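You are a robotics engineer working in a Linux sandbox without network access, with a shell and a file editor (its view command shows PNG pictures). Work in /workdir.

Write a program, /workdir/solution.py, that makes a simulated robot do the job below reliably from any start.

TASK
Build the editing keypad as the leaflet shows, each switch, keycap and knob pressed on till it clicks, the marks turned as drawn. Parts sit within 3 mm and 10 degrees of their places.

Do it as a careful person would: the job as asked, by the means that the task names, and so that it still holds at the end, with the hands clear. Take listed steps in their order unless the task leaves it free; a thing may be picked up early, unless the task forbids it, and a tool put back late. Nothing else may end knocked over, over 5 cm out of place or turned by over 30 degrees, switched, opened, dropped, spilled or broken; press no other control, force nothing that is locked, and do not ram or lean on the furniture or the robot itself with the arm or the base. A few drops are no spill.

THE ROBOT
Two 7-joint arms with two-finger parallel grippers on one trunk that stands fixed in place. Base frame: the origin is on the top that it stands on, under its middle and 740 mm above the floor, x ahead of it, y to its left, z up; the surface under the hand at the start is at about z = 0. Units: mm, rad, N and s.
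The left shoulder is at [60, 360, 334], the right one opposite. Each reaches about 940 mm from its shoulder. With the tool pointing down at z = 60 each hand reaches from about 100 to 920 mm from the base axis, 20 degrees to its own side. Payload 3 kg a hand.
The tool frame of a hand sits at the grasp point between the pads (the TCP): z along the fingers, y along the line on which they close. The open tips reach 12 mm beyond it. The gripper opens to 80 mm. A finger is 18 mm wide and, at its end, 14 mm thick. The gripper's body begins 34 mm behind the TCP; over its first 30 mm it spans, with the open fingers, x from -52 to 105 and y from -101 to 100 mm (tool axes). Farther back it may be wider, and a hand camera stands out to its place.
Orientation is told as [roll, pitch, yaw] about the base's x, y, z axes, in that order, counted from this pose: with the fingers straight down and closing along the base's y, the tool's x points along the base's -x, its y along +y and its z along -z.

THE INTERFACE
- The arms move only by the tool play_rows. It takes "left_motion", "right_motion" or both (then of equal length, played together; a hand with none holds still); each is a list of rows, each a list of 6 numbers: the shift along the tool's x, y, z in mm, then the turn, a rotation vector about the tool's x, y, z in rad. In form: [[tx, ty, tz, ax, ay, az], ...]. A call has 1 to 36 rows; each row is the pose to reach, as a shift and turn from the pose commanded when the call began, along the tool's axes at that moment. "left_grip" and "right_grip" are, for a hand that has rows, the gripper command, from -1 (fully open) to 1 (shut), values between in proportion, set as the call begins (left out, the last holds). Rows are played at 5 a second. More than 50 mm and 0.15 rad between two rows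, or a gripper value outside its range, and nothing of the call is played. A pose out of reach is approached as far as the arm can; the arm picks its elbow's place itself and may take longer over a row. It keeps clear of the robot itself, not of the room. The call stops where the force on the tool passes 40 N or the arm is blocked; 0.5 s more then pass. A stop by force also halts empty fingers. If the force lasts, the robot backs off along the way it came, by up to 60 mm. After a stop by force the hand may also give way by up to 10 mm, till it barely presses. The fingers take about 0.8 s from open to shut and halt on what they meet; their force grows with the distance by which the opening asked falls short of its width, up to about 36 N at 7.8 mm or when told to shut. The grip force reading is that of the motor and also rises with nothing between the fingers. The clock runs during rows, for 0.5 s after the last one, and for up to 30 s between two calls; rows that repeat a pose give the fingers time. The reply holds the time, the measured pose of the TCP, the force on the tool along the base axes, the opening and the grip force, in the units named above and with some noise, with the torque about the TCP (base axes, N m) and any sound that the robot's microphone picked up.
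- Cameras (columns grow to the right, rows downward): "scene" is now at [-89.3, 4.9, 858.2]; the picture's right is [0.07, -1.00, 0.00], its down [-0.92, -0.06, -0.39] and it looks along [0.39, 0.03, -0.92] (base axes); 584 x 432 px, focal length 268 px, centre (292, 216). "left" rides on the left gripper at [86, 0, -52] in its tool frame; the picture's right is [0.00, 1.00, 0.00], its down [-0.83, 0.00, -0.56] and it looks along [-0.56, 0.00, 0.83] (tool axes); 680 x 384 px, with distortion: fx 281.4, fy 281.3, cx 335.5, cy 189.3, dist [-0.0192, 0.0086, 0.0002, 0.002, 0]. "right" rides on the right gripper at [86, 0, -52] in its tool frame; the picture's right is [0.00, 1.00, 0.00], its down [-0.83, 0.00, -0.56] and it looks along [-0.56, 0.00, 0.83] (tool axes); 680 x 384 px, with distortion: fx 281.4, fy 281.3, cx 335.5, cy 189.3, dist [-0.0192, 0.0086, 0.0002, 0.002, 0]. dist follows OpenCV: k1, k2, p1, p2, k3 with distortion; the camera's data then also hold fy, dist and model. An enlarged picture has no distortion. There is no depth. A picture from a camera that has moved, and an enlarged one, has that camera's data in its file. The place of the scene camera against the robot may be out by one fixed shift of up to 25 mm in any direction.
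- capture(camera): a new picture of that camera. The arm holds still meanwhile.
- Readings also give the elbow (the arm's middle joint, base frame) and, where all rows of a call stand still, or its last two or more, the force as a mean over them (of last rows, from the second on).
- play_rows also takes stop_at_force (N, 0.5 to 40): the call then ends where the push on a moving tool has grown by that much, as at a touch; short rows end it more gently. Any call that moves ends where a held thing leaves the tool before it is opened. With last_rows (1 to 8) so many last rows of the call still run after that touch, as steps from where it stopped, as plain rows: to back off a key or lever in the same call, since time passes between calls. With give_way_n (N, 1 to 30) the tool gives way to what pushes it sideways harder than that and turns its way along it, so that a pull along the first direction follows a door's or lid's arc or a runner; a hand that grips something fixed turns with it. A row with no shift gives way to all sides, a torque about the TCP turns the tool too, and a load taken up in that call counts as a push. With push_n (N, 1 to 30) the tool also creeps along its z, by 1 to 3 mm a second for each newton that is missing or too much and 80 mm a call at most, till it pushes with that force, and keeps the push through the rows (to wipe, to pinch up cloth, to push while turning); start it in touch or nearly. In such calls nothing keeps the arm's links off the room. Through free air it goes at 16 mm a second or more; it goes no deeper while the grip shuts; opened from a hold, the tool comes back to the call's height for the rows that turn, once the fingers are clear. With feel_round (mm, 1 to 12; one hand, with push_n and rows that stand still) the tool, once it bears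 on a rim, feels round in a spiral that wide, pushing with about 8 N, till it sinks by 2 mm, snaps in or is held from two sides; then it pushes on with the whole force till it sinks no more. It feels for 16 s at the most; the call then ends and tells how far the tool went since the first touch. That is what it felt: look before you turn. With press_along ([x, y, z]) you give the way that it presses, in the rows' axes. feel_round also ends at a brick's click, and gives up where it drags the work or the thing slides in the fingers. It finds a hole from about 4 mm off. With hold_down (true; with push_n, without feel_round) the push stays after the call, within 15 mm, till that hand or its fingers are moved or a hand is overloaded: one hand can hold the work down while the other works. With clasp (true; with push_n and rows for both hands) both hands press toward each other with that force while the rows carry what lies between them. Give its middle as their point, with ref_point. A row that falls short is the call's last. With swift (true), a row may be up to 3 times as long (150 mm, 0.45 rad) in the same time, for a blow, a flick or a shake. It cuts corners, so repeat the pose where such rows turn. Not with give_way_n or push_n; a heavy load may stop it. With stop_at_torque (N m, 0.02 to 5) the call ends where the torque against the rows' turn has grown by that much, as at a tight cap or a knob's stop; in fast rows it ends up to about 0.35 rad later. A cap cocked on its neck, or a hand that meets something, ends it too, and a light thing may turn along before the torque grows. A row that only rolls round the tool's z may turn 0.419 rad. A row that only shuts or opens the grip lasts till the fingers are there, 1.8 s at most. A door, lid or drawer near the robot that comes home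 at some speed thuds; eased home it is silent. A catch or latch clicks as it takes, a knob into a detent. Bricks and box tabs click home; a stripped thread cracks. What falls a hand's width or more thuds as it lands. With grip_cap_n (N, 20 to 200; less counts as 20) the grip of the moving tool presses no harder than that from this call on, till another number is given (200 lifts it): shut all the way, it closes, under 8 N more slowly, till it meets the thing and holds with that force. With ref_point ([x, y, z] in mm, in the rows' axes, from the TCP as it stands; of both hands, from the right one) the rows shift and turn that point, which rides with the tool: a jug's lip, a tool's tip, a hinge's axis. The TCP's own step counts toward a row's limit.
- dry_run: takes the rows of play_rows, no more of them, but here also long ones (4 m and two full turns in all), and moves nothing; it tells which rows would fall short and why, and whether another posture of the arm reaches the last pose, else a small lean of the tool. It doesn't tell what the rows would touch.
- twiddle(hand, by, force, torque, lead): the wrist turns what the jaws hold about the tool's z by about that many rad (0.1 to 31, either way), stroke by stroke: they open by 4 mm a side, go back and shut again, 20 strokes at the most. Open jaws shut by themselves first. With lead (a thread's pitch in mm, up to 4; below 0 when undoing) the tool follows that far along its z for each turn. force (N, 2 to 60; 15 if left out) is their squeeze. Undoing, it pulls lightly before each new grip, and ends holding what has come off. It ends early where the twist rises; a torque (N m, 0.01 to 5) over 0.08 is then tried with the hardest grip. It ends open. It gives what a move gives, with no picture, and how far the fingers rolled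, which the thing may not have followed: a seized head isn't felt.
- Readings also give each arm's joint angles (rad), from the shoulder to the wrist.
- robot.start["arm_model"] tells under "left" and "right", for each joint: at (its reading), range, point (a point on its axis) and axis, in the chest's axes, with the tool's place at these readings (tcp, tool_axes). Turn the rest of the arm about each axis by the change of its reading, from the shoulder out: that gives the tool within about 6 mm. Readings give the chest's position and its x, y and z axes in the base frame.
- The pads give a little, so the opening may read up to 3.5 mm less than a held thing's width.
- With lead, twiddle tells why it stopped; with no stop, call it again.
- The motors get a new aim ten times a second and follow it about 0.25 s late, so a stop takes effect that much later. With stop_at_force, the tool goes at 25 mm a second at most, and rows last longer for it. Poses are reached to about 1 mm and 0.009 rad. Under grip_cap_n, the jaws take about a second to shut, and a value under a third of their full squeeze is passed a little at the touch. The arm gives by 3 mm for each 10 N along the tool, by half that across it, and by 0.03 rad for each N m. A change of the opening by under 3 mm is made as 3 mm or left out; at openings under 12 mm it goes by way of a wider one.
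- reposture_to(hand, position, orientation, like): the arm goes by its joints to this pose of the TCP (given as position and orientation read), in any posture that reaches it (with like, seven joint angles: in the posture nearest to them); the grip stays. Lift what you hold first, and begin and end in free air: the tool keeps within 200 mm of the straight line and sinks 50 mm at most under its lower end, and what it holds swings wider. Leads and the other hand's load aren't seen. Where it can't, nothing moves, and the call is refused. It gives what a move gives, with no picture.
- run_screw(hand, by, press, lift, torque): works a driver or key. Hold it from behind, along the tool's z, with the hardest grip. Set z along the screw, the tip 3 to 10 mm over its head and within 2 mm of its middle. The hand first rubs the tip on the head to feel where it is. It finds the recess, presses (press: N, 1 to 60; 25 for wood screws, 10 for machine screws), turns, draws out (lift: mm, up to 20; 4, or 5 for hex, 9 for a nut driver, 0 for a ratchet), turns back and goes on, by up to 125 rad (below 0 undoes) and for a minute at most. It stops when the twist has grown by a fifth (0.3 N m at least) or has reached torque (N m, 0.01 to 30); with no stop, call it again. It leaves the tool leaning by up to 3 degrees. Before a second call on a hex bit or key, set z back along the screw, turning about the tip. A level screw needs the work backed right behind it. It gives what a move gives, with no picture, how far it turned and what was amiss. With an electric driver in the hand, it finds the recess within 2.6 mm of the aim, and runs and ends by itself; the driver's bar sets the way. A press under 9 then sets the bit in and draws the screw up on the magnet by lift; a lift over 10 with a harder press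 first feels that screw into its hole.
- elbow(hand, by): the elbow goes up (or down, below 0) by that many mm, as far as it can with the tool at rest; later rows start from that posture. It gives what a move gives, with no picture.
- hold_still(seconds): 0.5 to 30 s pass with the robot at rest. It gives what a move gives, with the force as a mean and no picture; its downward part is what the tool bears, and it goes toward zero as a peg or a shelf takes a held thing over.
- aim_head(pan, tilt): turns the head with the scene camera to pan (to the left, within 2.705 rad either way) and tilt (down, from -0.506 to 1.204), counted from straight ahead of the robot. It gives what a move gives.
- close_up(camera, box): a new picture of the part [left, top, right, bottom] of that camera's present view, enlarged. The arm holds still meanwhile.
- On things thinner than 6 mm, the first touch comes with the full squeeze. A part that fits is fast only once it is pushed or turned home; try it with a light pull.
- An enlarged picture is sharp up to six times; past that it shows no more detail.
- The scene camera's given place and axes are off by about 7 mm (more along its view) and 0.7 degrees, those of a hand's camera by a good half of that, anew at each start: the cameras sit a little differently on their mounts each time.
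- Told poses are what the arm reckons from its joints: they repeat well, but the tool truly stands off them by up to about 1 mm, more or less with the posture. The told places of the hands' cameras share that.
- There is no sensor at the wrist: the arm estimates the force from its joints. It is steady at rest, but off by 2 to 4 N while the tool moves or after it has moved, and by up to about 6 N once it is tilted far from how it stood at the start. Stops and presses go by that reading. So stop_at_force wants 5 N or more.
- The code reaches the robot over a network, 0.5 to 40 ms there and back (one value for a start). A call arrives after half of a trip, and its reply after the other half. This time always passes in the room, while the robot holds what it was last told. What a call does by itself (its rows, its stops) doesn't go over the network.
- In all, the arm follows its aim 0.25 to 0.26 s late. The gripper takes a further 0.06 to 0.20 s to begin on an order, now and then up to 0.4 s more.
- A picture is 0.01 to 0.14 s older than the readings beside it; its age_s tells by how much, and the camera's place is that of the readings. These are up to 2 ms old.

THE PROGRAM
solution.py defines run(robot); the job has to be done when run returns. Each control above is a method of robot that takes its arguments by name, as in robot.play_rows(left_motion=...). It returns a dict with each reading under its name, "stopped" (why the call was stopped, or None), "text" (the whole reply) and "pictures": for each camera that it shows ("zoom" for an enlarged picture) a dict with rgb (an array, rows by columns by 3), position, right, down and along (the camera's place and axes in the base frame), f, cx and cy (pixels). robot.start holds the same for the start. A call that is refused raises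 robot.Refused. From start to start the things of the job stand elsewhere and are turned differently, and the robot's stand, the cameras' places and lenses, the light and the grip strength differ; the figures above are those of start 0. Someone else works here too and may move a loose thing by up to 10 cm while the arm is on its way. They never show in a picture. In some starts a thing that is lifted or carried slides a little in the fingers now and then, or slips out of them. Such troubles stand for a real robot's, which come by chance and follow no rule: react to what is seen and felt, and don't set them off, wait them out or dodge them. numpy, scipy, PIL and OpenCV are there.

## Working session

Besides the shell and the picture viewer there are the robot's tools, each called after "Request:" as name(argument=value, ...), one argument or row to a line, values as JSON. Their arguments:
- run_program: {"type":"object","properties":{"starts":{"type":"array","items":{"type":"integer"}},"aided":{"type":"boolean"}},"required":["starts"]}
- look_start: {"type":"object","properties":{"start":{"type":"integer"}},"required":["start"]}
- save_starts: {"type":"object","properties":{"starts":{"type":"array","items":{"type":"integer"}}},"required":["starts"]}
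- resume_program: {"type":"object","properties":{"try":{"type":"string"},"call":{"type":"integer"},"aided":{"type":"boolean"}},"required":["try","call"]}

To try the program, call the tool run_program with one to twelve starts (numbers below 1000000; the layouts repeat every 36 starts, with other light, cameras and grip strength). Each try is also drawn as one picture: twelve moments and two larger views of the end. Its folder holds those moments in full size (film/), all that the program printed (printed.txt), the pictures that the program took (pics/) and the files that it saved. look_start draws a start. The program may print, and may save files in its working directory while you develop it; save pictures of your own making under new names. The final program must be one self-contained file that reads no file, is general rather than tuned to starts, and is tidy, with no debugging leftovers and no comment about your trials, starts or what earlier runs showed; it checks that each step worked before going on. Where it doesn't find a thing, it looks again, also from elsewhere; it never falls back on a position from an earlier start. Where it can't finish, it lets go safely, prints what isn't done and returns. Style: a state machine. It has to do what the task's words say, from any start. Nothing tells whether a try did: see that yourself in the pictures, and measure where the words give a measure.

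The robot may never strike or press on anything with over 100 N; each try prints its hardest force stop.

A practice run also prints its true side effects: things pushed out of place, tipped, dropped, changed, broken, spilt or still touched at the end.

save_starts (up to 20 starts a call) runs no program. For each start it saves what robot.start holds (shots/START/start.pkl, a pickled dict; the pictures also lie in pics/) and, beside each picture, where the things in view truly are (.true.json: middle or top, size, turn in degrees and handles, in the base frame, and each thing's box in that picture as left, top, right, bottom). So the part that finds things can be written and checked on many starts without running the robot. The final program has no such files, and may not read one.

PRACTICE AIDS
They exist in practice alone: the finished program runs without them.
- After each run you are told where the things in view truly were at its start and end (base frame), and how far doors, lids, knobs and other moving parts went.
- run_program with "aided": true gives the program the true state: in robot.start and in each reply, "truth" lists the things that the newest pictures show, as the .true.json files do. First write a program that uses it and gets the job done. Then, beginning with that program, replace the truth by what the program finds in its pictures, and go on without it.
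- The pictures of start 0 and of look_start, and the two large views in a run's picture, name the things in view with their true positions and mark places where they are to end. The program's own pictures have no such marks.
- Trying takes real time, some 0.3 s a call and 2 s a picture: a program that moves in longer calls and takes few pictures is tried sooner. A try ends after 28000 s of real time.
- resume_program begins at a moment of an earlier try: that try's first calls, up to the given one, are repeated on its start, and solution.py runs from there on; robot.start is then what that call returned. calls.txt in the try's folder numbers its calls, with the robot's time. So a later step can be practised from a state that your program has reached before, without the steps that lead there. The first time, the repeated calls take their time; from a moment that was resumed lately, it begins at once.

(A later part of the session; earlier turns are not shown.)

```bash
cd /workdir && cat src/60_bench.py src/70_plans.py
```

```text
# ---------------------------------------------------------------- the bench

ARM_FOOT = prism(np.vstack([disc(75), rectangle(-155, 9, -96, 96)]), -1, SHOULDER_Z)
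MAST = prism(disc(52), -1, 800)


class Bench:
    """What is known of the things on the table, and how much room they leave."""

    def __init__(self, shoulders):
        self.slots, self.parts, self.case, self.leaflet = make_slots(), [], None, None
        self.feet = [(ARM_FOOT, np.r_[shoulder, 0]) for shoulder in shoulders] + [(MAST, np.zeros(3))]
        # The robot keeps the body of a hand, though not its fingers, this far from its bases and its mast.
        self.posts = [(shoulder, 100.0) for shoulder in shoulders] + [(np.zeros(2), 50.0)]
        self.leaflet_margin = 45.0

    def keypad(self):
        """The case and all that is on it, as (solid, pose) pairs."""
        return ([(body, self.case) for body in (CASE_BODY, *SHAFT_BODIES)]
                + [(slot.kind.body, self.case @ slot.home) for slot in self.slots if slot.filled])

    def screens(self):
        return self.keypad() + [(LEAFLET_BODY, self.leaflet)] * bool(self.leaflet)

    def solids(self):
        """All known things, as (solid, pose) pairs; the case itself comes first."""
        return self.screens() + [(part.kind.body, part.pose) for part in self.parts]

    def vacant(self, points):
        """Those of the points that could be the middle of a part."""
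        gaps = [solid.gaps(pose.inverse()(points)) for solid, pose in self.solids()]
        return points[np.min(gaps + [points[:, 2]], 0) > 1.5]

    def supports(self, part):
        """Whether there is something under a part that it can rest on."""
        over_case = CASE_BODY.gap(self.case.inverse()([part.middle * (1, 1, 0) + UP])) < 8
        return -2.5 < part.bottom < (46 if over_case else 3)

    def sits_in(self, part, slot):
        off = np.abs(part.pose.p - self.case(slot.home.p))
        return part.kind is slot.kind and part.pose.R[2, 2] > 0.98 and np.all(off < (6, 6, 2))

    def shows(self, view, slot):
        """Whether a view shows the part of a slot in its place, with its mark turned the right way."""
        marks, home = slot.kind.shape.marks, self.case @ slot.home
        pose, edges = fit([view], Shape([], marks) if marks else slot.kind.shape, home,
                          np.array([2, 2, 0.05, 1e-5, 1e-5, 0.1]), (4, 2, 1, 0.5))
        log("    after", home.step_to(pose)[:3], float(np.degrees(home.step_to(pose)[5])), agreement(edges, pose, bool(marks)))  #DBG
        return agreement(edges, pose, bool(marks)) > 0.6 and apart(home, pose, 20) < 5

    def oddness(self, view, centre, half, slack):
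        eye = self.case.inverse()(view.camera.p)
        walls = [wall for wall in CASE_WALLS if (eye - wall.middle)[:2] @ wall.middle[:2] > 0]
        known = self.solids()[1:] + [(detail, self.case) for detail in walls + CASE_HOLES]
        return Oddness(view, centre, half, known, slack)

    def suspects(self, view, centre, half, slack=2.0):
        """(strength, point) wherever the view shows what may be an unknown part, on the table or on the case."""
        points = at_height(grid(centre[:2] - half, centre[:2] + half, 4), 8)
        points = points[self.on_table(points)]
        points[CASE_BODY.gaps(self.case.inverse()(points)) < 0, 2] += PLATE_Z + 2
        points = points[~view.hidden(points, [(CASE_BODY, self.case)])]
        strengths, found = self.oddness(view, np.r_[centre[:2], 8], np.add(half, 25), slack).at(points), []
        while len(points) and strengths.max() > 0.03:
            found.append((strengths.max(), points[strengths.argmax()]))
            strengths[np.linalg.norm(points - found[-1][1], axis=1) < 25] = 0
        return found

    def add(self, found):
        self.parts = found + [part for part in self.parts
                              if all(np.linalg.norm(part.middle - new.middle) > 14 for new in found)]

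    def forget(self, part):
        self.parts = [other for other in self.parts if other is not part]

    def note(self, view, centre, half):
        """Takes in the standing parts that a view shows within `half` of `centre`, and returns them."""
        found = [part for part in find_parts(view, centre, half) if self.on_table(part.pose.p)
                 and not view.hidden(part.pose([(0, 0, part.kind.face)]), self.screens() + view.screens, 3.0)[0]]
        self.add(found)
        return found

    def recognise(self, view, part):
        """A standing part as a view shows it now, or None if it is gone."""
        found = [new for new in self.note(view, part.middle, (45, 45))
                 if new.kind is part.kind and np.linalg.norm(new.middle - part.middle) < 14]
        if not found:
            pose, edges = fit([view], part.kind.shape, part.pose, reaches=(2.5, 1.2, 0.6, 0.5))
            found = [new for new in [Part(part.kind, pose, likeness(part.kind, pose, edges))] if new.score > 0.7]
            self.add(found)
        return found[0] if found else None

    def on_table(self, points):
        """Which of the points lie over the table, and not over the robot."""
        points = points[..., :2]
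        return np.all([np.all((points > TABLE_AREA[0]) & (points < TABLE_AREA[1]), -1)]
                      + [np.linalg.norm(points - post, axis=-1) > 0.9 * radius for post, radius in self.posts], 0)

    def fixed_room(self, points):
        """By how much the points clear the table, the robot and the leaflet."""
        gaps = [points[:, 2].min()] + [foot.gap(points - place) for foot, place in self.feet]
        if self.leaflet:
            gaps.append(LEAFLET_BODY.gap(self.leaflet.inverse()(points)) - self.leaflet_margin)
        return min(gaps)

    def hand_room(self, at, opening):
        """By how much the hand in a stance clears the table, the robot and the leaflet."""
        points = pose_of(at)(hand_points(opening))
        body = points[:len(HAND_POINTS), :2]
        gap = min(np.linalg.norm(body - post, axis=1).min() - radius for post, radius in self.posts)
        return min(gap, self.fixed_room(points)) if gap > 0 else gap

    def room(self, at, opening, spare=None):
        """By how much the hand in a stance clears everything but the part `spare`."""
        points = pose_of(at)(hand_points(opening))
        gaps, low = [self.hand_room(at, opening)], points[points[:, 2] < 66]
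        for body, pose in self.keypad() + [(part.kind.body, part.pose) for part in self.parts if part is not spare]:
            near = low[np.linalg.norm(low - pose(body.middle), axis=1) < body.radius + 3] if gaps[0] > -1 else ()
            if len(near):
                gaps.append(body.gap(pose.inverse()(near)) - 0.7)
        return min(gaps)

    def free_spots(self, spare, cases=()):
        """A few places for a part with plenty of room round them, in easy reach of both arms, best first.
        `cases` are further poses of the case to keep away from."""
        spots = grid((180, -260), (420, 300), 10)
        gaps = [(np.linalg.norm(spots - post, axis=1) - 2 * radius - 120) / 4 for post, radius in self.posts]
        gaps += [np.linalg.norm(spots - part.middle[:2], axis=1) - 48 for part in self.parts if part is not spare]
        gaps += [CASE_BODY.gaps(case.inverse()(at_height(spots, 1))) - 60 for case in (self.case, *cases)]
        if self.leaflet:
            gaps.append(LEAFLET_BODY.gaps(self.leaflet.inverse()(at_height(spots, 1))) - 85)
        merit = np.minimum(np.min(gaps, 0), 8) - 0.02 * np.linalg.norm(spots - spare.middle[:2], axis=1)
        chosen = []
        for spot in spots[np.argsort(-merit)]:
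            if all(np.linalg.norm(spot - other) > 60 for other in chosen):
                chosen.append(spot)
            if len(chosen) == 4:
                return chosen

    def neighbours(self, parts):
        return [other for other in self.parts
                if other not in parts and any(np.linalg.norm(other.middle - part.middle) < 45 for part in parts)]

    def case_places(self):
        """Other poses on the table that the case could be slid to, the least different first."""
        steps = grid((-90, -90, -0.45), (90, 90, 0.45), (15, 15, 0.15))
        for x, y, yaw in sorted(steps, key=lambda step: np.linalg.norm(step * (1, 1, 100)))[1:]:
            case = Pose.flat(*self.case.p + (x, y, 0), self.case.yaw + yaw)
            if self.fixed_room(case(at_height(grid(-CASE_HALF, CASE_HALF, 20), PLATE_Z))) > 10:
                yield case

    def in_the_way(self, case):
        """The loose parts that the case would meet on its way to this pose."""
        step = self.case.step_to(case)
        poses = [self.case.nudged(share * step) for share in (0.25, 0.5, 0.75, 1)]
        return [part for part in self.parts if any(CASE_BODY.gap(pose.inverse()([part.middle])) < 20 for pose in poses)]

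    def empty_slots(self):
        return [slot for slot in self.slots if not slot.filled]

    def next_slots(self):
        """The empty slots of the first step of the leaflet that isn't done."""
        empty = self.empty_slots()
        return [slot for slot in empty if slot.kind.group == empty[0].kind.group]

    def missing(self):
        """The kinds of the parts that are needed and not known, one entry for each such part."""
        needed = collections.Counter(slot.kind for slot in self.empty_slots())
        return list((needed - collections.Counter(part.kind for part in self.parts)).elements())


# ---------------------------------------------------------------- plans

PLAY = 7.5  # how much wider than a part the fingers open for it
PITCHES = (-0.5, 0.85)  # beyond these the camera or the back of the hand meets the table
# Ways to lean the hand: its pitch; how far it stays from the part's middle, away from its camera; and how far
# it stays to one side, as a share of what the open fingers allow, so that one of them sweeps the part in.
LEANS = [(pitch, short, 0) for pitch, short in ((0, 0), (0, 4), (0, -4), (-0.3, -2), (0.35, 2), (0.6, 4))]
LEANS += [(pitch, short, side) for pitch, short in ((-0.5, -4), (-0.5, -7), (-0.6, -8), (0.85, 6), (0.85, 10))
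          for side in (0, 0.5, -0.5, 1, -1)]
SKEWS = (0, 0.2, -0.2, 0.4, -0.4, 0.6, -0.6)


class Grip:
    """A way to take something: the tool's stance, the thing's width between the fingers, and how far it lies
    from their middle. They open to `gape` to take it, and to `opening` to let it go."""

    def __init__(self, at, width, aside=0.0, awkwardness=0.0):
        self.at, self.width, self.aside, self.awkwardness = at, width, aside, awkwardness
        self.opening, self.gape = width + PLAY, width + PLAY + 2 * abs(aside)

    def holding(self, pose):
        """Where a thing that lies at this pose will be in the tool's axes once the fingers have shut."""
        return (pose_of(self.at).inverse() @ pose).moved((0, -self.aside, 0))


def grips(points, yaws, tips, skews=(0,), leans=LEANS):
    """Grips on the body that the points span, with the tool at about one of these yaws and the finger tips
    at one of these heights; the upright and square ones first."""
    found, middle = [], (points.min(0) + points.max(0))[:2] / 2
    for yaw, skew in itertools.product(yaws, skews):
        ahead, across = turn((0, 0, yaw + skew))[:2, :2].T
        width = np.ptp(points[:, :2] @ across)
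        for (pitch, short, side), z in itertools.product(leans, tips):
            aside, height = side * (80 - PLAY - width) / 2, z + TIPS * np.cos(pitch) + 9 * abs(np.sin(pitch))
            awkwardness = abs(pitch) + 2 * abs(skew) + 0.005 * short ** 2 + 0.5 * abs(side) + 0.15 * abs(z - tips[0])
            at = stance((*middle + short * ahead - aside * across, height), yaw + skew, pitch)
            found.append(Grip(at, width, aside, awkwardness))
    return sorted(found, key=lambda grip: grip.awkwardness)


def part_grips(part, plain=False):
    """Grips that close on two opposite sides of a part, however it lies; if `plain`, only upright, square ones."""
    kind, axes = part.kind, part.pose.R.T
    if kind.period:
        sides = [axis for axis in axes if abs(axis[2]) < 0.72]
    else:
        sides = disc(1)[:12] if abs(axes[2, 2]) > 0.9 else [np.cross(axes[2], UP), axes[2]]
    yaws = [np.arctan2(side[1], side[0]) + flip for side in sides for flip in (QUARTER, -QUARTER)]
    if plain:
        return grips(part.pose(kind.points), yaws, [kind.tips], leans=LEANS[:1])
    tips = [kind.tips, 1.0 if kind.tips > 2 else 3.0] if part.standing else part.bottom + np.array([1.2, 3.5, 6.0])
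    return grips(part.pose(kind.points), yaws, tips, SKEWS if len(sides) < 3 else (0,))


class Job:
    """One carry: the arm takes the part with this grip to the stance `goal`, over a slot or on a free spot.
    Without a part, it slides the case by its shafts."""

    def __init__(self, part, grip, goal, slot=None):
        self.part, self.grip, self.goal, self.slot = part, grip, goal, slot
        self.held = part and grip.holding(part.pose)
        self.way, self.tries = None, 0

    def follow(self, part):
        """Moves the grip to where a standing part has been seen to be."""
        shift, yaw = part.pose.p - self.part.pose.p, part.pose.yaw - self.part.pose.yaw
        yaw = wrap(yaw, part.kind.period) if part.kind.period and self.slot else 0
        self.grip.at = self.grip.at + np.r_[shift[:2], 0, yaw, 0]
        self.part = part


class Planner:
    """Finds ways and jobs for one arm that keep clear of the bench and that the arm can reach."""

    def __init__(self, arm, bench):
        self.arm, self.bench = arm, bench
        self.setbacks = []  # the stances in which something went wrong

    def mistrust(self, at):
        return sum(np.linalg.norm((at - bad)[:2]) < 12 and abs(wrap(at[3] - bad[3])) + abs(at[4] - bad[4]) < 0.25
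                   for bad in self.setbacks)

    def reaches(self, at, strain=55.0):
        """Whether a stance lies within the span of the arm and the turn of its wrist, with at most this strain."""
        span = np.linalg.norm(pose_of(at)((0, 0, -WRIST_BACK))[:2] - self.arm.shoulder)
        return (span < 800 and abs(self.arm.twist(at)) < 2.75 and self.arm.strain(hover(at)) < strain
                and self.mistrust(at) < 2)

    def fits(self, at, opening, spare=None, strain=55.0):
        return self.reaches(at, strain) and self.bench.room(at, opening, spare) > 0

    def easiest(self, stances):
        """Those of the stances that the open hand fits in; first the ones that don't strain the arm."""
        return sorted((at for at in stances if self.fits(at, 80)), key=lambda at: max(0, self.arm.strain(at)))

    def way(self, goal, before=()):
        """Waypoints to above `goal`, from where the arm is or from the end of the path `before`; or None."""
        arm, over = self.arm, hover(goal)
        start = before[-1] if before else arm.at
        hub = np.r_[arm.ready[:2], max(start[2], over[2])]
        swing = np.linspace(*[(arm.bearing(at), arm.wound(at)[3]) for at in (start, over)], 5)
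        paths = [[over], [np.r_[hub, start[3:]], np.r_[hub, goal[3:]], over],
                 [arm.porch(bearing, yaw, 150) for bearing, yaw in swing] + [over]]
        traces = [[start] + arm.trace(path, 30, 0.2, start) for path in paths]
        least = min(0, self.bench.room(start, 40) - 1)
        for path, trace in sorted(zip(paths, traces), key=lambda pair: max(0, *map(arm.strain, pair[1])) // 15):
            if all(self.bench.room(at, 40) > least for at in trace):
                trouble = arm.trouble([*before, *path, goal])
                if trouble: log("      x", arm.side, goal, len(path), str(trouble)[:150])  #DBG
                if not trouble:
                    return path
        return None

    def viewpoints(self, point, height):
        """Stances from which the hand's camera looks down on a point, each from another side."""
        outward = Pose.flat(*point[:2], height, self.arm.bearing(point))
        for yaw in outward.yaw + self.arm.sign * np.array([0, -1.9, 1.5, -1, -2.8]):
            stances = [stance(outward((beyond, aside, 0)), yaw, pitch) for beyond, aside, pitch in (
                (0, 0, 0.15), (50, 0, 0), (50, 0, 0.5), (-50, 0, 0.15), (0, 60, 0), (0, -60, 0), (110, 0, 0.3))]
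            yield from self.easiest(stances)[:1]

    def over_slot(self, slot, case, margin=0.0):
        """The stances in which the fingers can bring a part into a slot: they close across the rows."""
        position = case((*slot.home.p[:2], slot.rim + slot.kind.tips + TIPS))
        stances = [stance(position, case.yaw + yaw) for yaw in (0, np.pi)]
        return [at for at in stances if self.reaches(at, -margin) and self.bench.hand_room(at, 30) > margin]

    def fitting(self, slots):
        """Jobs that take a standing part straight to one of these slots, the handiest first."""
        arm, case, choices = self.arm, self.bench.case, []
        takes = [(part, grip) for part in self.bench.parts if part.standing and part.kind.group == slots[0].kind.group
                 for grip in part_grips(part, plain=True) if self.fits(grip.at, grip.gape, part, 15)]
        for rank, slot in enumerate(slots):
            for goal, (part, grip) in itertools.product(self.over_slot(slot, case), takes):
                yaw, period = part.pose.yaw + goal[3] - grip.at[3], part.kind.period
                if part.kind is slot.kind and (not period or abs(wrap(yaw - case.yaw, period)) < 0.1):
                    turns = np.abs(np.diff([arm.wound(at)[3] for at in (arm.at, grip.at, goal)])).sum()
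                    cost = (rank + turns + 0.3 * abs(arm.twist(goal)) + np.linalg.norm((grip.at - goal)[:2]) / 200
                            + 5 * (self.mistrust(grip.at) + self.mistrust(goal)))
                    choices.append((cost, Job(part, grip, goal, slot)))
        return [job for _, job in sorted(choices, key=lambda choice: choice[0])]

    def landings(self, part, held, opening, pitch, spots):
        """Stances of this pitch that set a held part on one of the spots; best are those that are easy for
        the wrist and leave the part turned as it is to sit."""
        found = []
        for rank, spot in enumerate(spots):
            for yaw in self.bench.case.yaw + np.arange(4) * QUARTER:
                tool = tool_pose((0, 0, 0), yaw, pitch)
                lowest = min((tool @ held)(part.kind.points)[:, 2].min(), tool(hand_points(opening))[:, 2].min() - 0.5)
                at = stance((*spot - (tool @ held)(part.kind.middle)[:2], -lowest), yaw, pitch)
                if self.fits(at, opening + 4, part, 0):
                    askew = abs(wrap((tool @ held).yaw - self.bench.case.yaw, part.kind.period or 1e-3)) > 0.8
                    found.append((abs(self.arm.twist(at)) + 0.7 * rank + 2 * askew, at))
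        return [at for _, at in sorted(found, key=lambda entry: entry[0])]

    def shifting(self, part, spots):
        """Jobs that bring a part to one of these spots, and as far toward upright as the hand can roll it."""
        choices = []
        for grip in part_grips(part):
            axis = pose_of(grip.at).R.T @ part.pose.R[:, 2]
            pitch = np.clip(np.arctan2(axis[0], -axis[2]), *PITCHES) if abs(axis[1]) < 0.8 else grip.at[4]
            tilt = np.arccos(np.clip(tool_pose((0, 0, 0), 0, pitch).R[2] @ axis, -1, 1))
            strain = max(0, self.arm.strain(hover(grip.at)))
            choices.append((grip.awkwardness + 3 * tilt + 2 * self.mistrust(grip.at) + strain / 30, grip, pitch))
        for _, grip, pitch in sorted(choices, key=lambda choice: choice[0]):
            if self.fits(grip.at, grip.gape, part):
                for goal in self.landings(part, grip.holding(part.pose), grip.opening, pitch, spots)[:2]:
                    yield Job(part, grip, goal)

    def sliding(self, target):
        """Jobs that slide the case to this pose by both its shafts, or else by one."""
        case, leans = self.bench.case, [lean for lean in LEANS if not lean[2]]
        ends = [case(at_height(disc(3, 8) + spot, SHAFT_Z)) for spot in SHAFTS]
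        choices = grips(np.vstack(ends), (case.yaw, case.yaw + np.pi), [PLATE_Z + 5], leans=leans)
        for end in ends:
            choices += grips(end, np.arange(12) * np.pi / 6, [PLATE_Z + 5], leans=leans)
        for grip in choices:
            grip.opening = grip.gape = grip.gape + 5
            goal = stance_of(target @ case.inverse() @ pose_of(grip.at))
            if self.fits(grip.at, grip.gape) and self.reaches(goal) and self.bench.hand_room(goal, grip.gape) > 0:
                yield Job(None, grip, goal)

    def first_possible(self, jobs):
        """The first of the jobs for which the arm has a way to the thing and on to the goal."""
        ways, refusals = {}, collections.Counter()
        for job in itertools.islice(jobs, 400):
            at, goal = job.grip.at.tobytes(), job.goal.tobytes()
            if refusals[goal] < 2 and len(ways) < 60:
                job.way = ways[at] = ways[at] if at in ways else self.way(job.grip.at)
                if job.way and self.way(job.goal, job.way + [job.grip.at, job.way[-1]]):
                    return job
                refusals[goal] += bool(job.way)
                if job.way and job.slot:
                    self.setbacks.append(job.goal)
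        return None
```

```bash
cd /workdir && cat src/30_vision.py src/40_finding.py src/45_fallen.py | head -c 29500
```

```text
# ---------------------------------------------------------------- pictures

class View:
    """One picture with its camera. `fix` corrects the told place of the camera, along its own axes.
    `tool` is the pose of the hand that took it; `screens` are (solid, pose) pairs that block the view."""

    def __init__(self, picture, fix=np.zeros(6)):
        self.tool, self.screens = None, []
        self.image = np.asarray(picture["rgb"], np.float32)
        left, _, right = np.linalg.svd(np.array([picture["right"], picture["down"], picture["along"]]).T)
        self.told = Pose(picture["position"], left @ right)
        self.camera = self.told.nudged(fix)
        self.focal = np.array([picture["f"], picture.get("fy", picture["f"])])
        self.centre = np.array([picture["cx"], picture["cy"]]) - 0.5
        self.dist = picture.get("dist")
        self.size = np.array(self.image.shape[1::-1])

    def distort(self, xy):
        if self.dist is None:
            return xy
        k1, k2, p1, p2, k3 = self.dist
        x, y = np.clip(xy[..., 0], -2, 2), np.clip(xy[..., 1], -2, 2)
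        r = x * x + y * y
        gain = r * (k1 + r * (k2 + r * k3))
        return xy + np.stack([x * gain + 2 * p1 * x * y + p2 * (r + 2 * x * x),
                              y * gain + p1 * (r + 2 * y * y) + 2 * p2 * x * y], -1)

    def project(self, points):
        local = (np.asarray(points, float) - self.camera.p) @ self.camera.R
        return self.centre + self.focal * self.distort(local[..., :2] / np.maximum(local[..., 2:], 1e-3))

    def on_level(self, pixels, z):
        wanted = xy = (np.asarray(pixels, float) - self.centre) / self.focal
        for _ in range(4):
            xy = xy + wanted - self.distort(xy)
        return self.along_rays(self.camera(np.concatenate([xy, np.ones_like(xy[..., :1])], -1)), z)

    def along_rays(self, points, z):
        """The points moved along the lines of sight to this height."""
        rays = points - self.camera.p
        return self.camera.p + rays * (z - self.camera.p[2]) / np.minimum(rays[..., 2:], -1e-3)

    def inside(self, pixels, margin=0.0):
        return np.all((pixels >= margin) & (pixels <= self.size - 1 - margin), -1)

    def hidden(self, points, screens, grow=0.5):
        """Which of the points lie behind one of these screens."""
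        behind, rays = np.zeros(len(points), bool), points - self.camera.p
        rays /= np.linalg.norm(rays, axis=1, keepdims=True)
        for solid, place in screens:
            back, toward = place.inverse(), place(solid.middle) - self.camera.p
            near = toward @ toward - (rays @ toward) ** 2 < (solid.radius + 2 * grow) ** 2
            if near.any():
                behind[near] |= solid.hides(back(self.camera.p), back(points[near]), grow)
        return behind

    def scale(self, point):
        """Pixels per mm at a point."""
        return self.focal[0] / max(1.0, (point - self.camera.p) @ self.camera.R[:, 2])

    def sample(self, pixels, image=None):
        pixels = pixels.astype(np.float32)
        return cv2.remap(self.image if image is None else image, pixels[..., 0], pixels[..., 1],
                         cv2.INTER_LINEAR, borderMode=cv2.BORDER_REPLICATE)

    def flatten(self, pose, half, density):
        """The x-y plane of `pose` as seen square on (columns along x, rows along y), and where it is in view."""
        xs, ys = (np.arange(-round(h * density), round(h * density) + 1) / density for h in np.broadcast_to(half, 2))
        x, y = np.meshgrid(xs, ys)
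        pixels = self.project(pose(np.stack([x, y, np.zeros_like(x)], -1)))
        blur = 0.4 * self.scale(pose.p) / density
        image = cv2.GaussianBlur(self.image, (0, 0), min(blur, 4.0)) if blur > 0.6 else self.image
        return self.sample(pixels, image), self.inside(pixels)


class Edges:
    """Points along the visible edges of a shape in one view, and where the picture shows those edges."""

    def __init__(self, view, shape, pose):
        self.view = view
        eye = pose.inverse()(view.camera.p)
        outlines = [solid.points[cv2.convexHull(view.project(pose(solid.points)).astype(np.float32),
                                                clockwise=True, returnPoints=False)[:, 0]] for solid in shape.solids]
        points, tangents, contrasts, owners = [], [], [], []
        for index, (outline, contrast) in enumerate([(outline, shape.contrast) for outline in outlines] + shape.marks):
            sides = np.roll(outline, -1, 0) - outline
            lengths = np.linalg.norm(sides, axis=1)
            counts = np.maximum((lengths > 0.6) * 1, (lengths / shape.spacing - 0.8).astype(int))
            side = np.repeat(np.arange(len(outline)), counts)
            share = (np.arange(len(side)) - (np.cumsum(counts) - counts)[side] + 1) / (counts[side] + 1)
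            points.append(outline[side] + sides[side] * share[:, None])
            tangents.append(sides[side] / lengths[side, None])
            contrasts += [contrast] * len(side)
            owners += [index] * len(side)
        points = np.vstack(points)
        seen = (pose(points) - view.camera.p) @ view.camera.R[:, 2] > 20
        for index, solid in enumerate(shape.solids):
            seen &= ~solid.hides(eye, points, 0.1 if solid.points[:, 2].max() > 15 else -0.08) | np.equal(owners, index)
        for solid in shape.covers:
            seen &= ~solid.hides(eye, points)
        seen &= ~view.hidden(pose(points), view.screens)
        self.points, self.tangents, self.contrasts = points[seen], np.vstack(tangents)[seen], np.array(contrasts)[seen]
        self.marked = self.contrasts.any(1) & (np.array(owners)[seen] >= len(outlines))

    def measure(self, pose, reach):
        """Looks across each edge, `reach` mm to both sides, for the sharpest change of colour."""
        view = self.view
        pixels = view.project(pose(self.points))
        self.scale = view.scale(pose(np.average(self.points, 0, view.inside(pixels) + 1e-6)))
        along = view.project(pose(self.points + 0.1 * self.tangents)) - pixels
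        along /= np.linalg.norm(along, axis=1, keepdims=True) + 1e-9
        self.normals = np.stack([along[:, 1], -along[:, 0]], 1)
        span = max(2.0, round(reach * self.scale))
        offsets = np.arange(-span - 2.5, span + 2.6, 0.5)
        across = pixels[:, None] + offsets[None, :, None] * self.normals[:, None]
        spread = max(0.6, 0.12 * self.scale)
        profile = sum(view.sample(across + k * spread * along[:, None]) for k in (-1, 0, 1)) / 3
        slope = ndimage.gaussian_filter1d(profile, 2.0, axis=1, order=1) * 2
        grey = slope.mean(2, keepdims=True)
        strength = np.where(self.contrasts.any(1)[:, None], (slope * self.contrasts[:, None]).sum(2),
                            np.linalg.norm(slope - 0.4 * grey, axis=2))
        favoured = strength * (1 - 0.3 * (offsets / span) ** 2)
        best, rows = favoured[:, 5:-5].argmax(1) + 5, np.arange(len(pixels))
        before, peak, after = (strength[rows, best + k] for k in (-1, 0, 1))
        fine = 0.5 * (before - after) / np.minimum(before - 2 * peak + after, -1e-6)
        self.in_view = view.inside(pixels, span + 2)
        self.found = pixels + (offsets[best] + 0.5 * np.clip(fine, -1, 1))[:, None] * self.normals
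        clearness = np.clip(peak / (0.06 * profile.mean((1, 2)) + 2.0), 0, 1)
        self.weights = clearness * (np.abs(fine) < 1.5) * self.in_view * np.where(self.marked, 1.0, 0.5)

    def misses(self, pose):
        return ((self.view.project(pose(self.points)) - self.found) * self.normals).sum(1) / self.scale

    def support(self, pose, chosen=True):
        """The share of the chosen points in view that lie on a clear edge."""
        chosen = chosen & self.in_view
        good = np.abs(self.misses(pose)) < max(0.4, 0.7 / self.scale)
        good &= self.weights > np.where(self.marked, 0.3, 0.12)
        return float(good[chosen].sum() / max(chosen.sum(), 12))


ON_TABLE = np.array([5, 5, 0.001, 1e-5, 1e-5, 1.0])


def fit(views, shape, guess, leeway=ON_TABLE, reaches=(1.2, 0.6, 0.5)):
    """The pose near `guess` at which the shape's edges lie on those of the pictures.
    `leeway` is how far each of its six coordinates may be expected to be off."""
    pose, step, leeway = guess, np.zeros(6), np.r_[leeway[:5], 1e-5 if shape.turned else leeway[5]]
    deltas = np.diag([0.02, 0.02, 0.02, 0.002, 0.002, 0.002])
    for reach in reaches:
        edges = [Edges(view, shape, pose) for view in views]
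        edges = [edge for edge in edges if len(edge.points)]
        if not edges:
            return guess, []
        for edge in edges:
            edge.measure(pose, reach)
        weights = np.concatenate([edge.weights for edge in edges])

        def misses(at):
            placed = guess.nudged(at)
            return np.concatenate([edge.misses(placed) for edge in edges])

        slopes = np.stack([(misses(step + delta) - misses(step)) / delta.sum() for delta in deltas], 1)
        for tolerance in np.maximum(np.array([1.0, 0.5, 0.3, 0.2]) * reach, 0.4):
            miss = misses(step)
            trust = weights / (1 + (miss / tolerance) ** 2) ** 2 / 0.3 ** 2
            normal = slopes.T @ (slopes * trust[:, None]) + np.diag(leeway ** -2.0)
            step = step - np.linalg.solve(normal, slopes.T @ (trust * miss) + step / leeway ** 2)
        pose = guess.nudged(step)
    return pose, edges


def agreement(edges, pose, marked=True):
    return min((edge.support(pose, edge.marked == marked) for edge in edges), default=0.0)




# ---------------------------------------------------------------- finding things

TABLE_AREA = np.array([(-100.0, -560.0), (680.0, 680.0)])


class Part:
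    """A loose part as last seen."""

    def __init__(self, kind, pose, score):
        self.kind, self.pose, self.score = kind, pose, score
        self.middle, self.bottom = pose(kind.middle), pose(kind.points)[:, 2].min()
        self.standing = pose.R[2, 2] > 0.98 and self.bottom < 3  # upright on the table


class MarkBank:
    """The marks of all kinds at all turns, as small pictures to compare with."""

    DENSITY, HALF, LEVEL = 1.5, 10, 11.0

    def __init__(self):
        size = 2 * self.HALF + 1
        self.window = np.hypot(*(np.mgrid[:size, :size] - self.HALF)) <= 6.2 * self.DENSITY
        self.entries = [(kind, yaw) for kind in KINDS if kind.shape.marks
                        for yaw in np.arange(0, kind.period - 0.01, np.radians(10))]
        masks = []
        for kind, yaw in self.entries:
            mask = np.zeros((8 * size, 8 * size), np.uint8)
            for outline, _ in kind.shape.marks:
                corners = 8 * (Pose.flat(0, 0, 0, yaw)(outline)[:, :2] * self.DENSITY + self.HALF) + 3.5
                cv2.fillPoly(mask, [np.round(16 * corners).astype(np.int32)], 255, shift=4)
            mask = cv2.resize(mask, (size, size), interpolation=cv2.INTER_AREA) / np.float32(255)
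            masks.append(cv2.GaussianBlur(mask, (0, 0), 0.6)[self.window])
        self.shares = np.mean(masks, 1)
        self.masks = np.array(masks) - self.shares[:, None]
        self.power = (self.masks ** 2).sum(1)
        blurred = np.array([(1, 0), (0.15, 0.85)])
        self.colours = np.log(np.array([blurred @ kind.colours for kind, _ in self.entries]) + 45)

    def scan(self, image, seen):
        """Rows of (score, column, row, entry), best first, wherever a mark and its colours match."""
        kernel = self.window.astype(np.float32) / self.window.sum()
        mean = cv2.filter2D(image, -1, kernel)
        spread = (cv2.filter2D(image ** 2, -1, kernel) - mean ** 2).sum(2)
        whole = cv2.erode(seen.astype(np.uint8), np.ones(kernel.shape, np.uint8), borderValue=0) > 0
        spots = np.argwhere((spread > (0.2 * mean.mean(2) + 2) ** 2) & whole)
        windows = np.lib.stride_tricks.sliding_window_view(image, kernel.shape, (0, 1))
        hits = [np.zeros((0, 4))]
        for rows, columns in (spots[k:k + 3000].T for k in range(0, len(spots), 3000)):
            values = windows[rows - self.HALF, columns - self.HALF][..., self.window]
            steps = (values.reshape(-1, values.shape[2]) @ self.masks.T / self.power).reshape(len(rows), 3, -1)
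            explained = (steps ** 2).sum(1) * self.power / ((spread[rows, columns, None] + 60) * self.window.sum())
            spot, entry = np.nonzero(explained > 0.45)
            step = steps[spot, :, entry]
            body = mean[rows[spot], columns[spot]] - step * self.shares[entry, None]
            odd = np.log(np.maximum(np.stack([body, body + step], 1), 0) + 45) - self.colours[entry]
            hue = odd - odd.mean(2, keepdims=True)
            mismatch = (((odd[:, 0] - odd[:, 1]).mean(1) / 0.9) ** 2 + (hue[:, 0] ** 2).sum(1) / 0.55 ** 2
                        + ((hue[:, 0] - hue[:, 1]) ** 2).sum(1) / 0.7 ** 2)
            hits.append(np.c_[explained[spot, entry] * np.exp(-mismatch), columns[spot], rows[spot], entry])
        hits = np.vstack(hits)
        hits = hits[hits[:, 0] > 0.45]
        return hits[np.argsort(-hits[:, 0])]


MARKS = MarkBank()


def find_parts(view, centre, half):
    """The parts that stand upright on the table within `half` of `centre`."""
    image, seen = view.flatten(Pose((*centre[:2], MARKS.LEVEL)), np.add(half, 16), MARKS.DENSITY)
    middle = (np.array(image.shape[1::-1]) - 1) / 2
    parts = []

    def add(kind, pixel, height, yaws, reaches):
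        seen_at = np.r_[centre[:2] + (pixel - middle) / MARKS.DENSITY, MARKS.LEVEL]
        x, y, _ = view.on_level(view.project(seen_at), height)
        fits = [fit([view], kind.shape, Pose.flat(x, y, 0, yaw), reaches=reaches) for yaw in yaws]
        parts.append(max((Part(kind, pose, likeness(kind, pose, edges)) for pose, edges in fits),
                         key=lambda part: part.score))

    hits = MARKS.scan(image, seen)
    while len(hits):
        distances = np.linalg.norm(hits[:, 1:3] - hits[0, 1:3], axis=1) / MARKS.DENSITY
        kind, yaws = MARKS.entries[int(hits[0, 3])][0], []
        for entry in hits[(distances < 2) & (hits[:, 0] > 0.88 * hits[0, 0]), 3]:
            rival, yaw = MARKS.entries[int(entry)]
            if rival is kind and all(abs(wrap(yaw - other, kind.period)) > 0.3 for other in yaws):
                yaws.append(yaw)
        add(kind, hits[0, 1:3], kind.face, yaws[:5], (1.2, 0.6, 0.5))
        hits = hits[distances > 12]
    grey = np.log(image.mean(2) + 10)
    darkness = cv2.GaussianBlur(grey, (0, 0), 20 * MARKS.DENSITY) - cv2.GaussianBlur(grey, (0, 0), 6 * MARKS.DENSITY)
    for row, column in np.argwhere((darkness == cv2.dilate(darkness, np.ones((31, 31)))) & (darkness > 0.15) & seen):
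        patch = cv2.getRectSubPix(image, (17, 17), (float(column), float(row)))
        if np.ptp(np.median(patch, (0, 1))) < 30 and np.percentile(patch, 95) < 2 * np.median(patch) + 25:
            add(KNOB, np.array([column, row]), KNOB.top / 2, [0.0], (7, 4, 2, 1))
    return distinct([part for part in parts
                     if part.score > 0.62 and view.inside(view.project(part.pose(part.kind.points))).all()])


def likeness(kind, pose, edges):
    """From 0 to 1, how well the pictures bear out a fitted part."""
    outline = agreement(edges, pose, False)
    return (outline + agreement(edges, pose)) / 2 if kind.shape.marks else outline


def distinct(parts):
    kept = []
    for part in sorted(parts, key=lambda part: -part.score):
        if all(np.linalg.norm(part.pose.p[:2] - other.pose.p[:2]) > 13 for other in kept):
            kept.append(part)
    return kept


def footprint(view, z=0.0):
    """Middle and half size of the piece of table that a view shows."""
    corners = view.on_level(rectangle(0, view.size[0], 0, view.size[1]), z)[:, :2]
    low, high = np.maximum(corners.min(0), TABLE_AREA[0]), np.minimum(corners.max(0), TABLE_AREA[1])
    return (low + high) / 2, np.maximum((high - low) / 2, 1)


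def find_leaflet(view):
    """The pose of the leaflet: the board whose foot and lower sides best part white paper from its surroundings."""
    slope = np.array([LEAFLET_DEPTH, 0, LEAFLET_HEIGHT]) / np.hypot(LEAFLET_DEPTH, LEAFLET_HEIGHT)
    foot = [np.array([0, y, 0]) for y in np.linspace(-200, 200, 15)]
    sides = [up * slope + (0, side * LEAFLET_HALF, 0) for side in (-1, 1) for up in np.linspace(10, 130, 7)]
    inward = 6 * np.array([slope] * len(foot) + [(0, -np.sign(point[1]), 0) for point in sides])
    white = np.log(cv2.GaussianBlur(view.image.min(2), (0, 0), 0.7) + 10)
    places = np.mgrid[280:720:6, -300:500:8, 0:1].reshape(3, -1).T
    best = (0.1, None)
    for yaw in np.radians(np.arange(-12, 13, 2.0)):
        inner, outer = (view.sample(view.project(places[:, None] + Pose.flat(0, 0, 0, yaw)(foot + sides + k * inward)),
                                    white) for k in (1, -1))
        scores = np.clip(inner - outer, -0.1, 0.3).mean(1)
        if scores.max() > best[0]:
            best = (scores.max(), Pose.flat(*places[scores.argmax()], yaw))
    if best[1] is None:
        return None
    return fit([view], LEAFLET, best[1], np.array([10, 10, 1e-3, 1e-5, 1e-5, 0.05]), (8, 5))[0]


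def guess_case(view, centre, half, count=3):
    """Likely poses of the case: where the picture is busy at its rim and slots, and plain between them."""
    density, margin = 0.6, 125
    image, seen = view.flatten(Pose((*centre[:2], PLATE_Z + 2)), np.add(half, margin), density)
    logs = cv2.GaussianBlur(np.log(image + 25), (0, 0), 1.0)
    slope = np.sqrt(sum(cv2.Sobel(logs, -1, *way, scale=0.125) ** 2 for way in ((1, 0), (0, 1))).sum(2))
    busy = np.where(seen, np.clip(slope / 0.06, 0.2, 1), 0.4).astype(np.float32)
    size = round(margin * density)
    grid = np.stack([*np.meshgrid(*[np.arange(-size, size + 1) / density] * 2), np.zeros((2 * size + 1,) * 2)], -1)
    rim = (np.abs(grid[..., :2]) - CASE_HALF).max(2)
    slot = np.minimum(np.abs(grid[..., None, :2] - SOCKETS).max(3).min(2) - 9.5,
                      np.linalg.norm(grid[..., None, :2] - SHAFTS, axis=3).min(2) - 7)
    pattern = np.zeros(rim.shape, np.float32)
    for area, weight in ((np.abs(rim) < 2.5, 1), (slot < 0, 1.5), ((rim < -5) & (slot > 2), -2.5)):
        pattern[area] = weight / area.sum()
    guesses = []
    for degrees in range(0, 360, 3):
        turned = cv2.warpAffine(pattern, cv2.getRotationMatrix2D((size, size), -degrees, 1), pattern.shape)
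        scores = cv2.matchTemplate(busy, turned, cv2.TM_CCORR)
        _, score, _, at = cv2.minMaxLoc(scores)
        x, y = centre[:2] + (at - (np.array(scores.shape[::-1]) - 1) / 2) / density
        guesses.append((score, Pose.flat(x, y, 0, np.radians(degrees))))
    kept = []
    for _, pose in sorted(guesses, key=lambda guess: -guess[0]):
        if all(np.linalg.norm(pose.p - other.p) > 20 or abs(wrap(pose.yaw - other.yaw)) > 0.3 for other in kept):
            kept.append(pose)
    return kept[:count]


def fit_case(view, shape, guesses, height=1.0, tilt=0.002):
    """The best fit of the case from these guesses, or None if the picture bears none of them out.
    `height` and `tilt` are how far off the view's idea of the table may be."""
    best = (0.0, None)
    for guess in guesses:
        pose, _ = fit([view], shape, guess, np.array([8, 8, height, 1e-5, 1e-5, 0.05]), (5, 2.5, 1.2))
        pose, edges = fit([view], shape, pose, np.array([2, 2, height, tilt, tilt, 0.02]), (0.8, 0.5))
        score = min(agreement(edges, pose), 1.3 * agreement(edges, pose, False) + 0.1)
        best = max(best, (score, pose), key=lambda entry: entry[0])
        if score > 0.8:
            break
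    return best[1] if best[0] > 0.55 else None


def calibrate(sightings, shape, case, leeway):
    """Refines together a camera's fix and the case's pose, from (view, pose at which it shows the case) pairs.
    `leeway` is how far the six coordinates of the one, then the other, may be off. Returns both, or None if
    the views don't come to agree. Their cameras are corrected in place."""
    views, poses = zip(*sightings)
    state = np.zeros(12)
    for reach, tolerance in ((0.6, 30), (1.5, 0.7), (0.6, 0.3)):
        edges = [Edges(view, shape, pose) for view, pose in zip(views, poses)]
        for edge, pose in zip(edges, poses):
            edge.measure(pose, reach)

        def misses(trial):
            for view in views:
                view.camera = view.told.nudged(trial[:6])
            miss = np.concatenate([np.sqrt(edge.weights) * edge.misses(case.nudged(trial[6:])) for edge in edges])
            return np.r_[miss / (1 + (miss / tolerance) ** 2) ** 0.4, 3 * trial / leeway]

        state = least_squares(misses, state, x_scale=leeway, max_nfev=15).x
        misses(state)
        poses = [case.nudged(state[6:])] * len(views)
    agreed = np.median([agreement([edge], poses[0]) for edge in edges])
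    log("    agreed", [round(agreement([edge], poses[0]), 2) for edge in edges])  #DBG
    return (state[:6], poses[0]) if agreed > 0.5 else None


# ---------------------------------------------------------------- finding fallen parts

def edge_field(image, faint):
    """For each pixel, how clear an edge it lies on, and that times the cosine and sine of twice the edge's angle.
    Edges with the slope `faint` count half."""
    logs = cv2.GaussianBlur(np.log(image + 20), (0, 0), 0.8)
    dx, dy = (cv2.Sobel(logs, -1, *way, scale=0.125) for way in ((1, 0), (0, 1)))
    field = np.stack([dx * dx + dy * dy, dx * dx - dy * dy, 2 * dx * dy], -1).sum(2)
    return field / (field[..., :1] + faint ** 2)


class Oddness:
    """Where a view shows edges of all directions close together that none of the known (solid, pose) pairs,
    grown by `slack` mm, accounts for."""

    DENSITY = 1.2

    def __init__(self, view, centre, half, known, slack):
        self.view, self.centre = view, centre
        image, seen = view.flatten(Pose(centre), half, self.DENSITY)
        self.middle = (np.array(seen.shape) - 1) / 2
        y, x = (np.indices(seen.shape).reshape(2, -1) - self.middle[:, None]) / self.DENSITY
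        covered = view.hidden(view.along_rays(centre + np.c_[x, y, 0 * x], 0), known + view.screens, slack)
        field = edge_field(image, 0.12) * (seen & ~covered.reshape(seen.shape))[..., None]
        field = cv2.GaussianBlur(field, (0, 0), 7 * self.DENSITY, borderType=cv2.BORDER_CONSTANT)
        self.map = field[..., 0] - np.hypot(field[..., 1], field[..., 2])

    def at(self, points):
        offsets = (self.view.along_rays(points, self.centre[2]) - self.centre)[:, 1::-1]
        return ndimage.map_coordinates(self.map, (offsets * self.DENSITY + self.middle).T, order=1)


def attitudes(turned):
    """Rotations that cover, to about 10 degrees, all the ways in which a part can lie."""
    heights = np.linspace(1, -1, 160)
    spins = [0] if turned else np.arange(6) * QUARTER / 6
    return [Rotation.from_euler("ZYZ", (2.4 * k, np.arccos(z), spin)).as_matrix()
            for k, z in enumerate(heights) for spin in spins]


class Silhouettes:
    """Scores, in one view, the outlines of a shape at many small shifts from a point."""

    DENSITY, SPAN, HALF = 1.5, 18, 42

    def __init__(self, view, point, shifts):
        ray = point - view.camera.p
        self.distance = np.linalg.norm(ray)
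        across = np.cross(view.camera.R[:, 1], ray)
        across /= np.linalg.norm(across)
        self.plane = Pose(point, np.c_[across, np.cross(ray, across) / self.distance, ray / self.distance])
        image, seen = view.flatten(self.plane, self.HALF / self.DENSITY, self.DENSITY)
        field = edge_field(image, 0.045)[..., 1:] * seen[..., None]
        self.windows = np.lib.stride_tricks.sliding_window_view(field, (2 * self.SPAN + 1,) * 2, (0, 1))
        self.moves = np.clip(np.round(self.project(shifts)).astype(int) + self.SPAN, 0, 2 * self.SPAN)

    def project(self, offsets):
        local = offsets @ self.plane.R
        return self.DENSITY * local[:, :2] / (1 + local[:, 2:] / self.distance)

    def scores(self, clouds):
        """For each shift, how well the outlines of these clouds of points (counted from the point) lie on edges."""
        total, length = 0.0, 0.0
        for cloud in clouds:
            hull = cv2.convexHull(self.project(cloud).astype(np.float32))[:, 0] @ (1, 1j)
            hull = np.r_[hull, hull[0]]
            run = np.r_[0, np.cumsum(np.abs(np.diff(hull)))]
            outline = np.interp(np.linspace(0, run[-1], int(run[-1] / 3) + 2), run, hull)
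            sides, middles = np.diff(outline), (outline[1:] + outline[:-1]) / 2
            doubled = -sides ** 2 / np.abs(sides)
            columns, rows = np.round([middles.real, middles.imag]).astype(int) + self.HALF - self.SPAN
            total += np.tensordot(np.c_[doubled.real, doubled.imag].astype(np.float32), self.windows[rows, columns])
            length += run[-1]
        return total[self.moves[:, 1], self.moves[:, 0]] / length


def find_fallen(views, point, middles, kind):
    """The part of this kind, however it lies, that best fits several close views of a point.
    Its middle is at one of `middles`."""
    shape, shifts = kind.blank, middles - point
    judges, guesses = [Silhouettes(view, point, shifts) for view in views], []
    for axes in attitudes(shape.turned):
        clouds = [(solid.points - kind.middle) @ axes.T for solid in shape.solids]
        scores = sum(judge.scores(clouds) for judge in judges)
        guesses.append((scores.max(), Pose(point + shifts[scores.argmax()] - axes @ kind.middle, axes)))
    parts = []
    for _, guess in sorted(guesses, key=lambda guess: -guess[0])[:16]:
        pose, edges = fit(views, shape, guess, np.array([3, 3, 3, 0.3, 0.3, 0.3]), (1.8, 1.2, 0.8, 0.5))
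        parts.append(Part(kind, pose, np.mean([edge.support(pose) for edge in edges] or [0])))
    return max(parts, key=lambda part: part.score)
```

```bash
cd /workdir && cat dev/brief.py | head -80; python dev/brief.py 'runs/026_start12'; grep -n "fix\|agreed\|scene" runs/026_start12/log.txt | cut -c1-220
```

```text
import sys,re
# one line per job; with a second argument, only the jobs in which something unusual happened
def num(s): return re.findall(r'-?\d+\.?\d*',s)
def brief(run,odd=False):
    line='';t=0;nx=0;out=[];cr=''
    for l in open(run+'/log.txt').read().split('\n'):
        w=l.split()
        if not w: continue
        if not l.startswith(' '):
            t=w[1]
            if w[0] not in('choose','approach','take','carry','aim','press','check','set_down','push_home','mishap','clear_view'): line+=' <'+w[0]+'>'
            continue
        if w[0]=='x': nx+=1
        elif w[0]=='JOB':
            out.append(line); m=re.match(r'\s*JOB (\w)\w* (\w+)[^[]*\[(.*?)\] -> (.*?) \[',l); a=[float(v) for v in m[3].split()]
            line=f"{float(t):.0f}{f' x{nx}' if nx else ''} {m[1]} {m[2][:4]}({a[0]:.0f},{a[1]:.0f}{f',{a[4]:.1f}' if a[4] else ''})>{m[4].replace('switch ','s').replace('knob ','k')[:3]}"; nx=0
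        elif w[0]=='gripped': line+=f' z{float(w[1]):.1f} w{float(w[2]):.1f}'
        elif w[0]=='held': n=[float(v) for v in num(l)]; line+=f' h{n[0]:.1f},{n[2]:.1f}/{n[6]:.1f}'
        elif w[0] in('touch','push','circle','home'): line+=f' {w[0][0].upper()}{float(w[1]):.1f}{"*" if w[2]=="True" else ""}'
        elif w[0]=='after': n=[float(v) for v in num(l)]; line+=f' a{(n[0]**2+n[1]**2)**.5:.1f}/{n[-1]:.1f}'
        elif w[0]=='not': line+=' <GONE>'
        elif w[0]=='MISHAP': line+=' <DROP>' if float(w[1])<3 else ' <ASIDE>'
        elif w[0]=='FORCED': line+=' <FORCED>'
        elif w[0]=='examined': m=re.findall(r"\('(\w+)[^,]*, array\(\[(.*?)\]\), [a-z.64(]*(-?[\d.]+)\)?, (\d+), [a-z.64(]*([\d.]+)",l); line+=' E['+';'.join(f"{k[:2]} z{b} t{a} {s}" for k,p,b,a,s in m)+']'
        elif w[0]=='suspects': line+=' S'
        elif w[0]=='ASTRAY': line+=' <ASTRAY>'
        elif w[0]=='.' and ('40 N' in l or 'passed' in l or 'block' in l or 'overload' in l): line+=' <!!>'
    out.append(line+f' end {t}')
    return [o for o in out if not odd or '<' in o or 'Non' in o]
if __name__=='__main__':
    import glob
    for r in sorted(glob.glob(sys.argv[1]),key=lambda r:int(r.split('start')[1])): print('==',r); print('\n'.join(brief(r,len(sys.argv)>2)))
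== runs/026_start12
 <find_case> <survey> <search>
109 x21 l yell(259,160,-0.3)>Non z1.2 w17.0
141 l swit(259,237,0.3)>Non z-0.1 w14.6
168 x2 l case(136,125)>Non <slide> z0.3 w5.8
198 x3 l blue(268,114)>Non z-0.2 w17.3
240 x9 l case(143,96,-0.3)>Non <slide> z-0.2 w49.6
265 x6 l swit(259,-9)>s5 z0.0 w14.6 h-0.1,-0.6/1.0 T2.5 C2.5 C2.6 H0.6* a0.5/0.8
296 r swit(327,89)>s1 z0.6 w14.6 h0.7,-0.2/0.7 T1.1 C1.2 C3.7 H-0.1* a0.2/0.8
335 r swit(324,310)>s2 z0.6 w14.6 h0.9,-0.3/0.7 T1.3 C1.3 C3.7 H-0.3* a0.0/0.8
363 r swit(274,369)>s3 z-0.7 w14.6 h1.0,-0.1/0.7 T0.5 C0.8 <!!> C2.9 H-0.2* a0.2/0.8
393 r swit(354,396,-0.3)>Non z0.2 w14.6 <DROP> <search> S E[sw z0.1 t126 0.95]
436 x3 r swit(280,-67,-0.5)>Non z-0.3 w15.0 <search> S
477 x3 r swit(385,-204)>s4 z-0.9 w15.0 h-1.2,-0.5/0.6 T0.5 C0.3 C0.3 C0.5 C2.2 H2.8 H2.7 <search> S E[sw z15.1 t141 0.46] S E[sw z-4.7 t6 0.26] E[sw z19.4 t132 0.38] S S E[sw z-6.7 t29 0.16] S S S S E[sw z-7.7 t141 0.42] S S S S S S S E[sw z28.3 t128 0.14] S S S S E[sw z-2.7 t77 0.34] S S S S S S S S S S S S S <search> S E[sw z15.3 t140 0.43] E[sw z1.0 t98 0.22] E[sw z-6.8 t11 0.49] E[sw z2.3 t43 0.35] E[sw z14.1 t129 0.24] S E[sw z20.7 t27 0.78]
908 x43 l swit(215,112)>Non z-0.0 w14.6
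930 r swit(377,-201)>s4 z-0.4 w14.6 h0.8,0.1/0.9 T0.6 C1.0 C1.4 C3.6 H-0.5* a1.1/0.9
979 x8 l swit(225,457,0.6)>Non z-0.2 w14.6 <DROP> <search>
1021 r swit(335,307)>s6 z0.1 w14.6 h0.2,0.1/0.7 T1.7 C3.3 H-0.2* a0.2/0.8
1058 x196 r swit(191,404,-0.5)>Non z-0.4 w14.3 <search>
1128 r swit(382,-198)>s7 z-0.6 w14.6 h1.1,-0.1/0.7 T1.1 C1.3 C3.4 <!!> H-0.4* a0.2/0.8
1159 x72 l swit(213,329,-0.6)>Non z-1.1 w14.6
1204 r swit(379,-198)>s8 z-0.3 w14.6 h0.9,-0.2/0.7 T0.6 C0.7 C1.1 C3.5 H-0.3* a1.0/0.9 <survey> <survey> <survey> end 1303.60
11:    agreed [1.0, 0.92, 0.72, 0.98, 0.9, 0.72]
12:    fix right 6 [ 0.69 -0.19 -1.22] [-0.2  -0.46  0.19] [138.71 194.73   0.01] -110.51 0.04
14:    agreed [0.94]
15:    scene [11.33 -3.5   7.06] [0.02 0.29 0.4 ] leaflet [404.34 153.39   0.  ] -0.21
35:    agreed [0.5, 1.0, 0.99, 1.0, 0.99]
36:    fix left 5 [ 3.99 -0.83 -1.33] [ 0.13 -0.51  0.27] [139.32 195.1    0.35] -110.32 0.02
87:    agreed [0.51, 1.0, 0.99, 0.73, 0.99, 0.96]
88:    fix left 6 [ 3.42 -1.46 -0.38] [ 0.07 -0.32  0.17] [157.44 159.64  -0.01] -101.90 0.03
```

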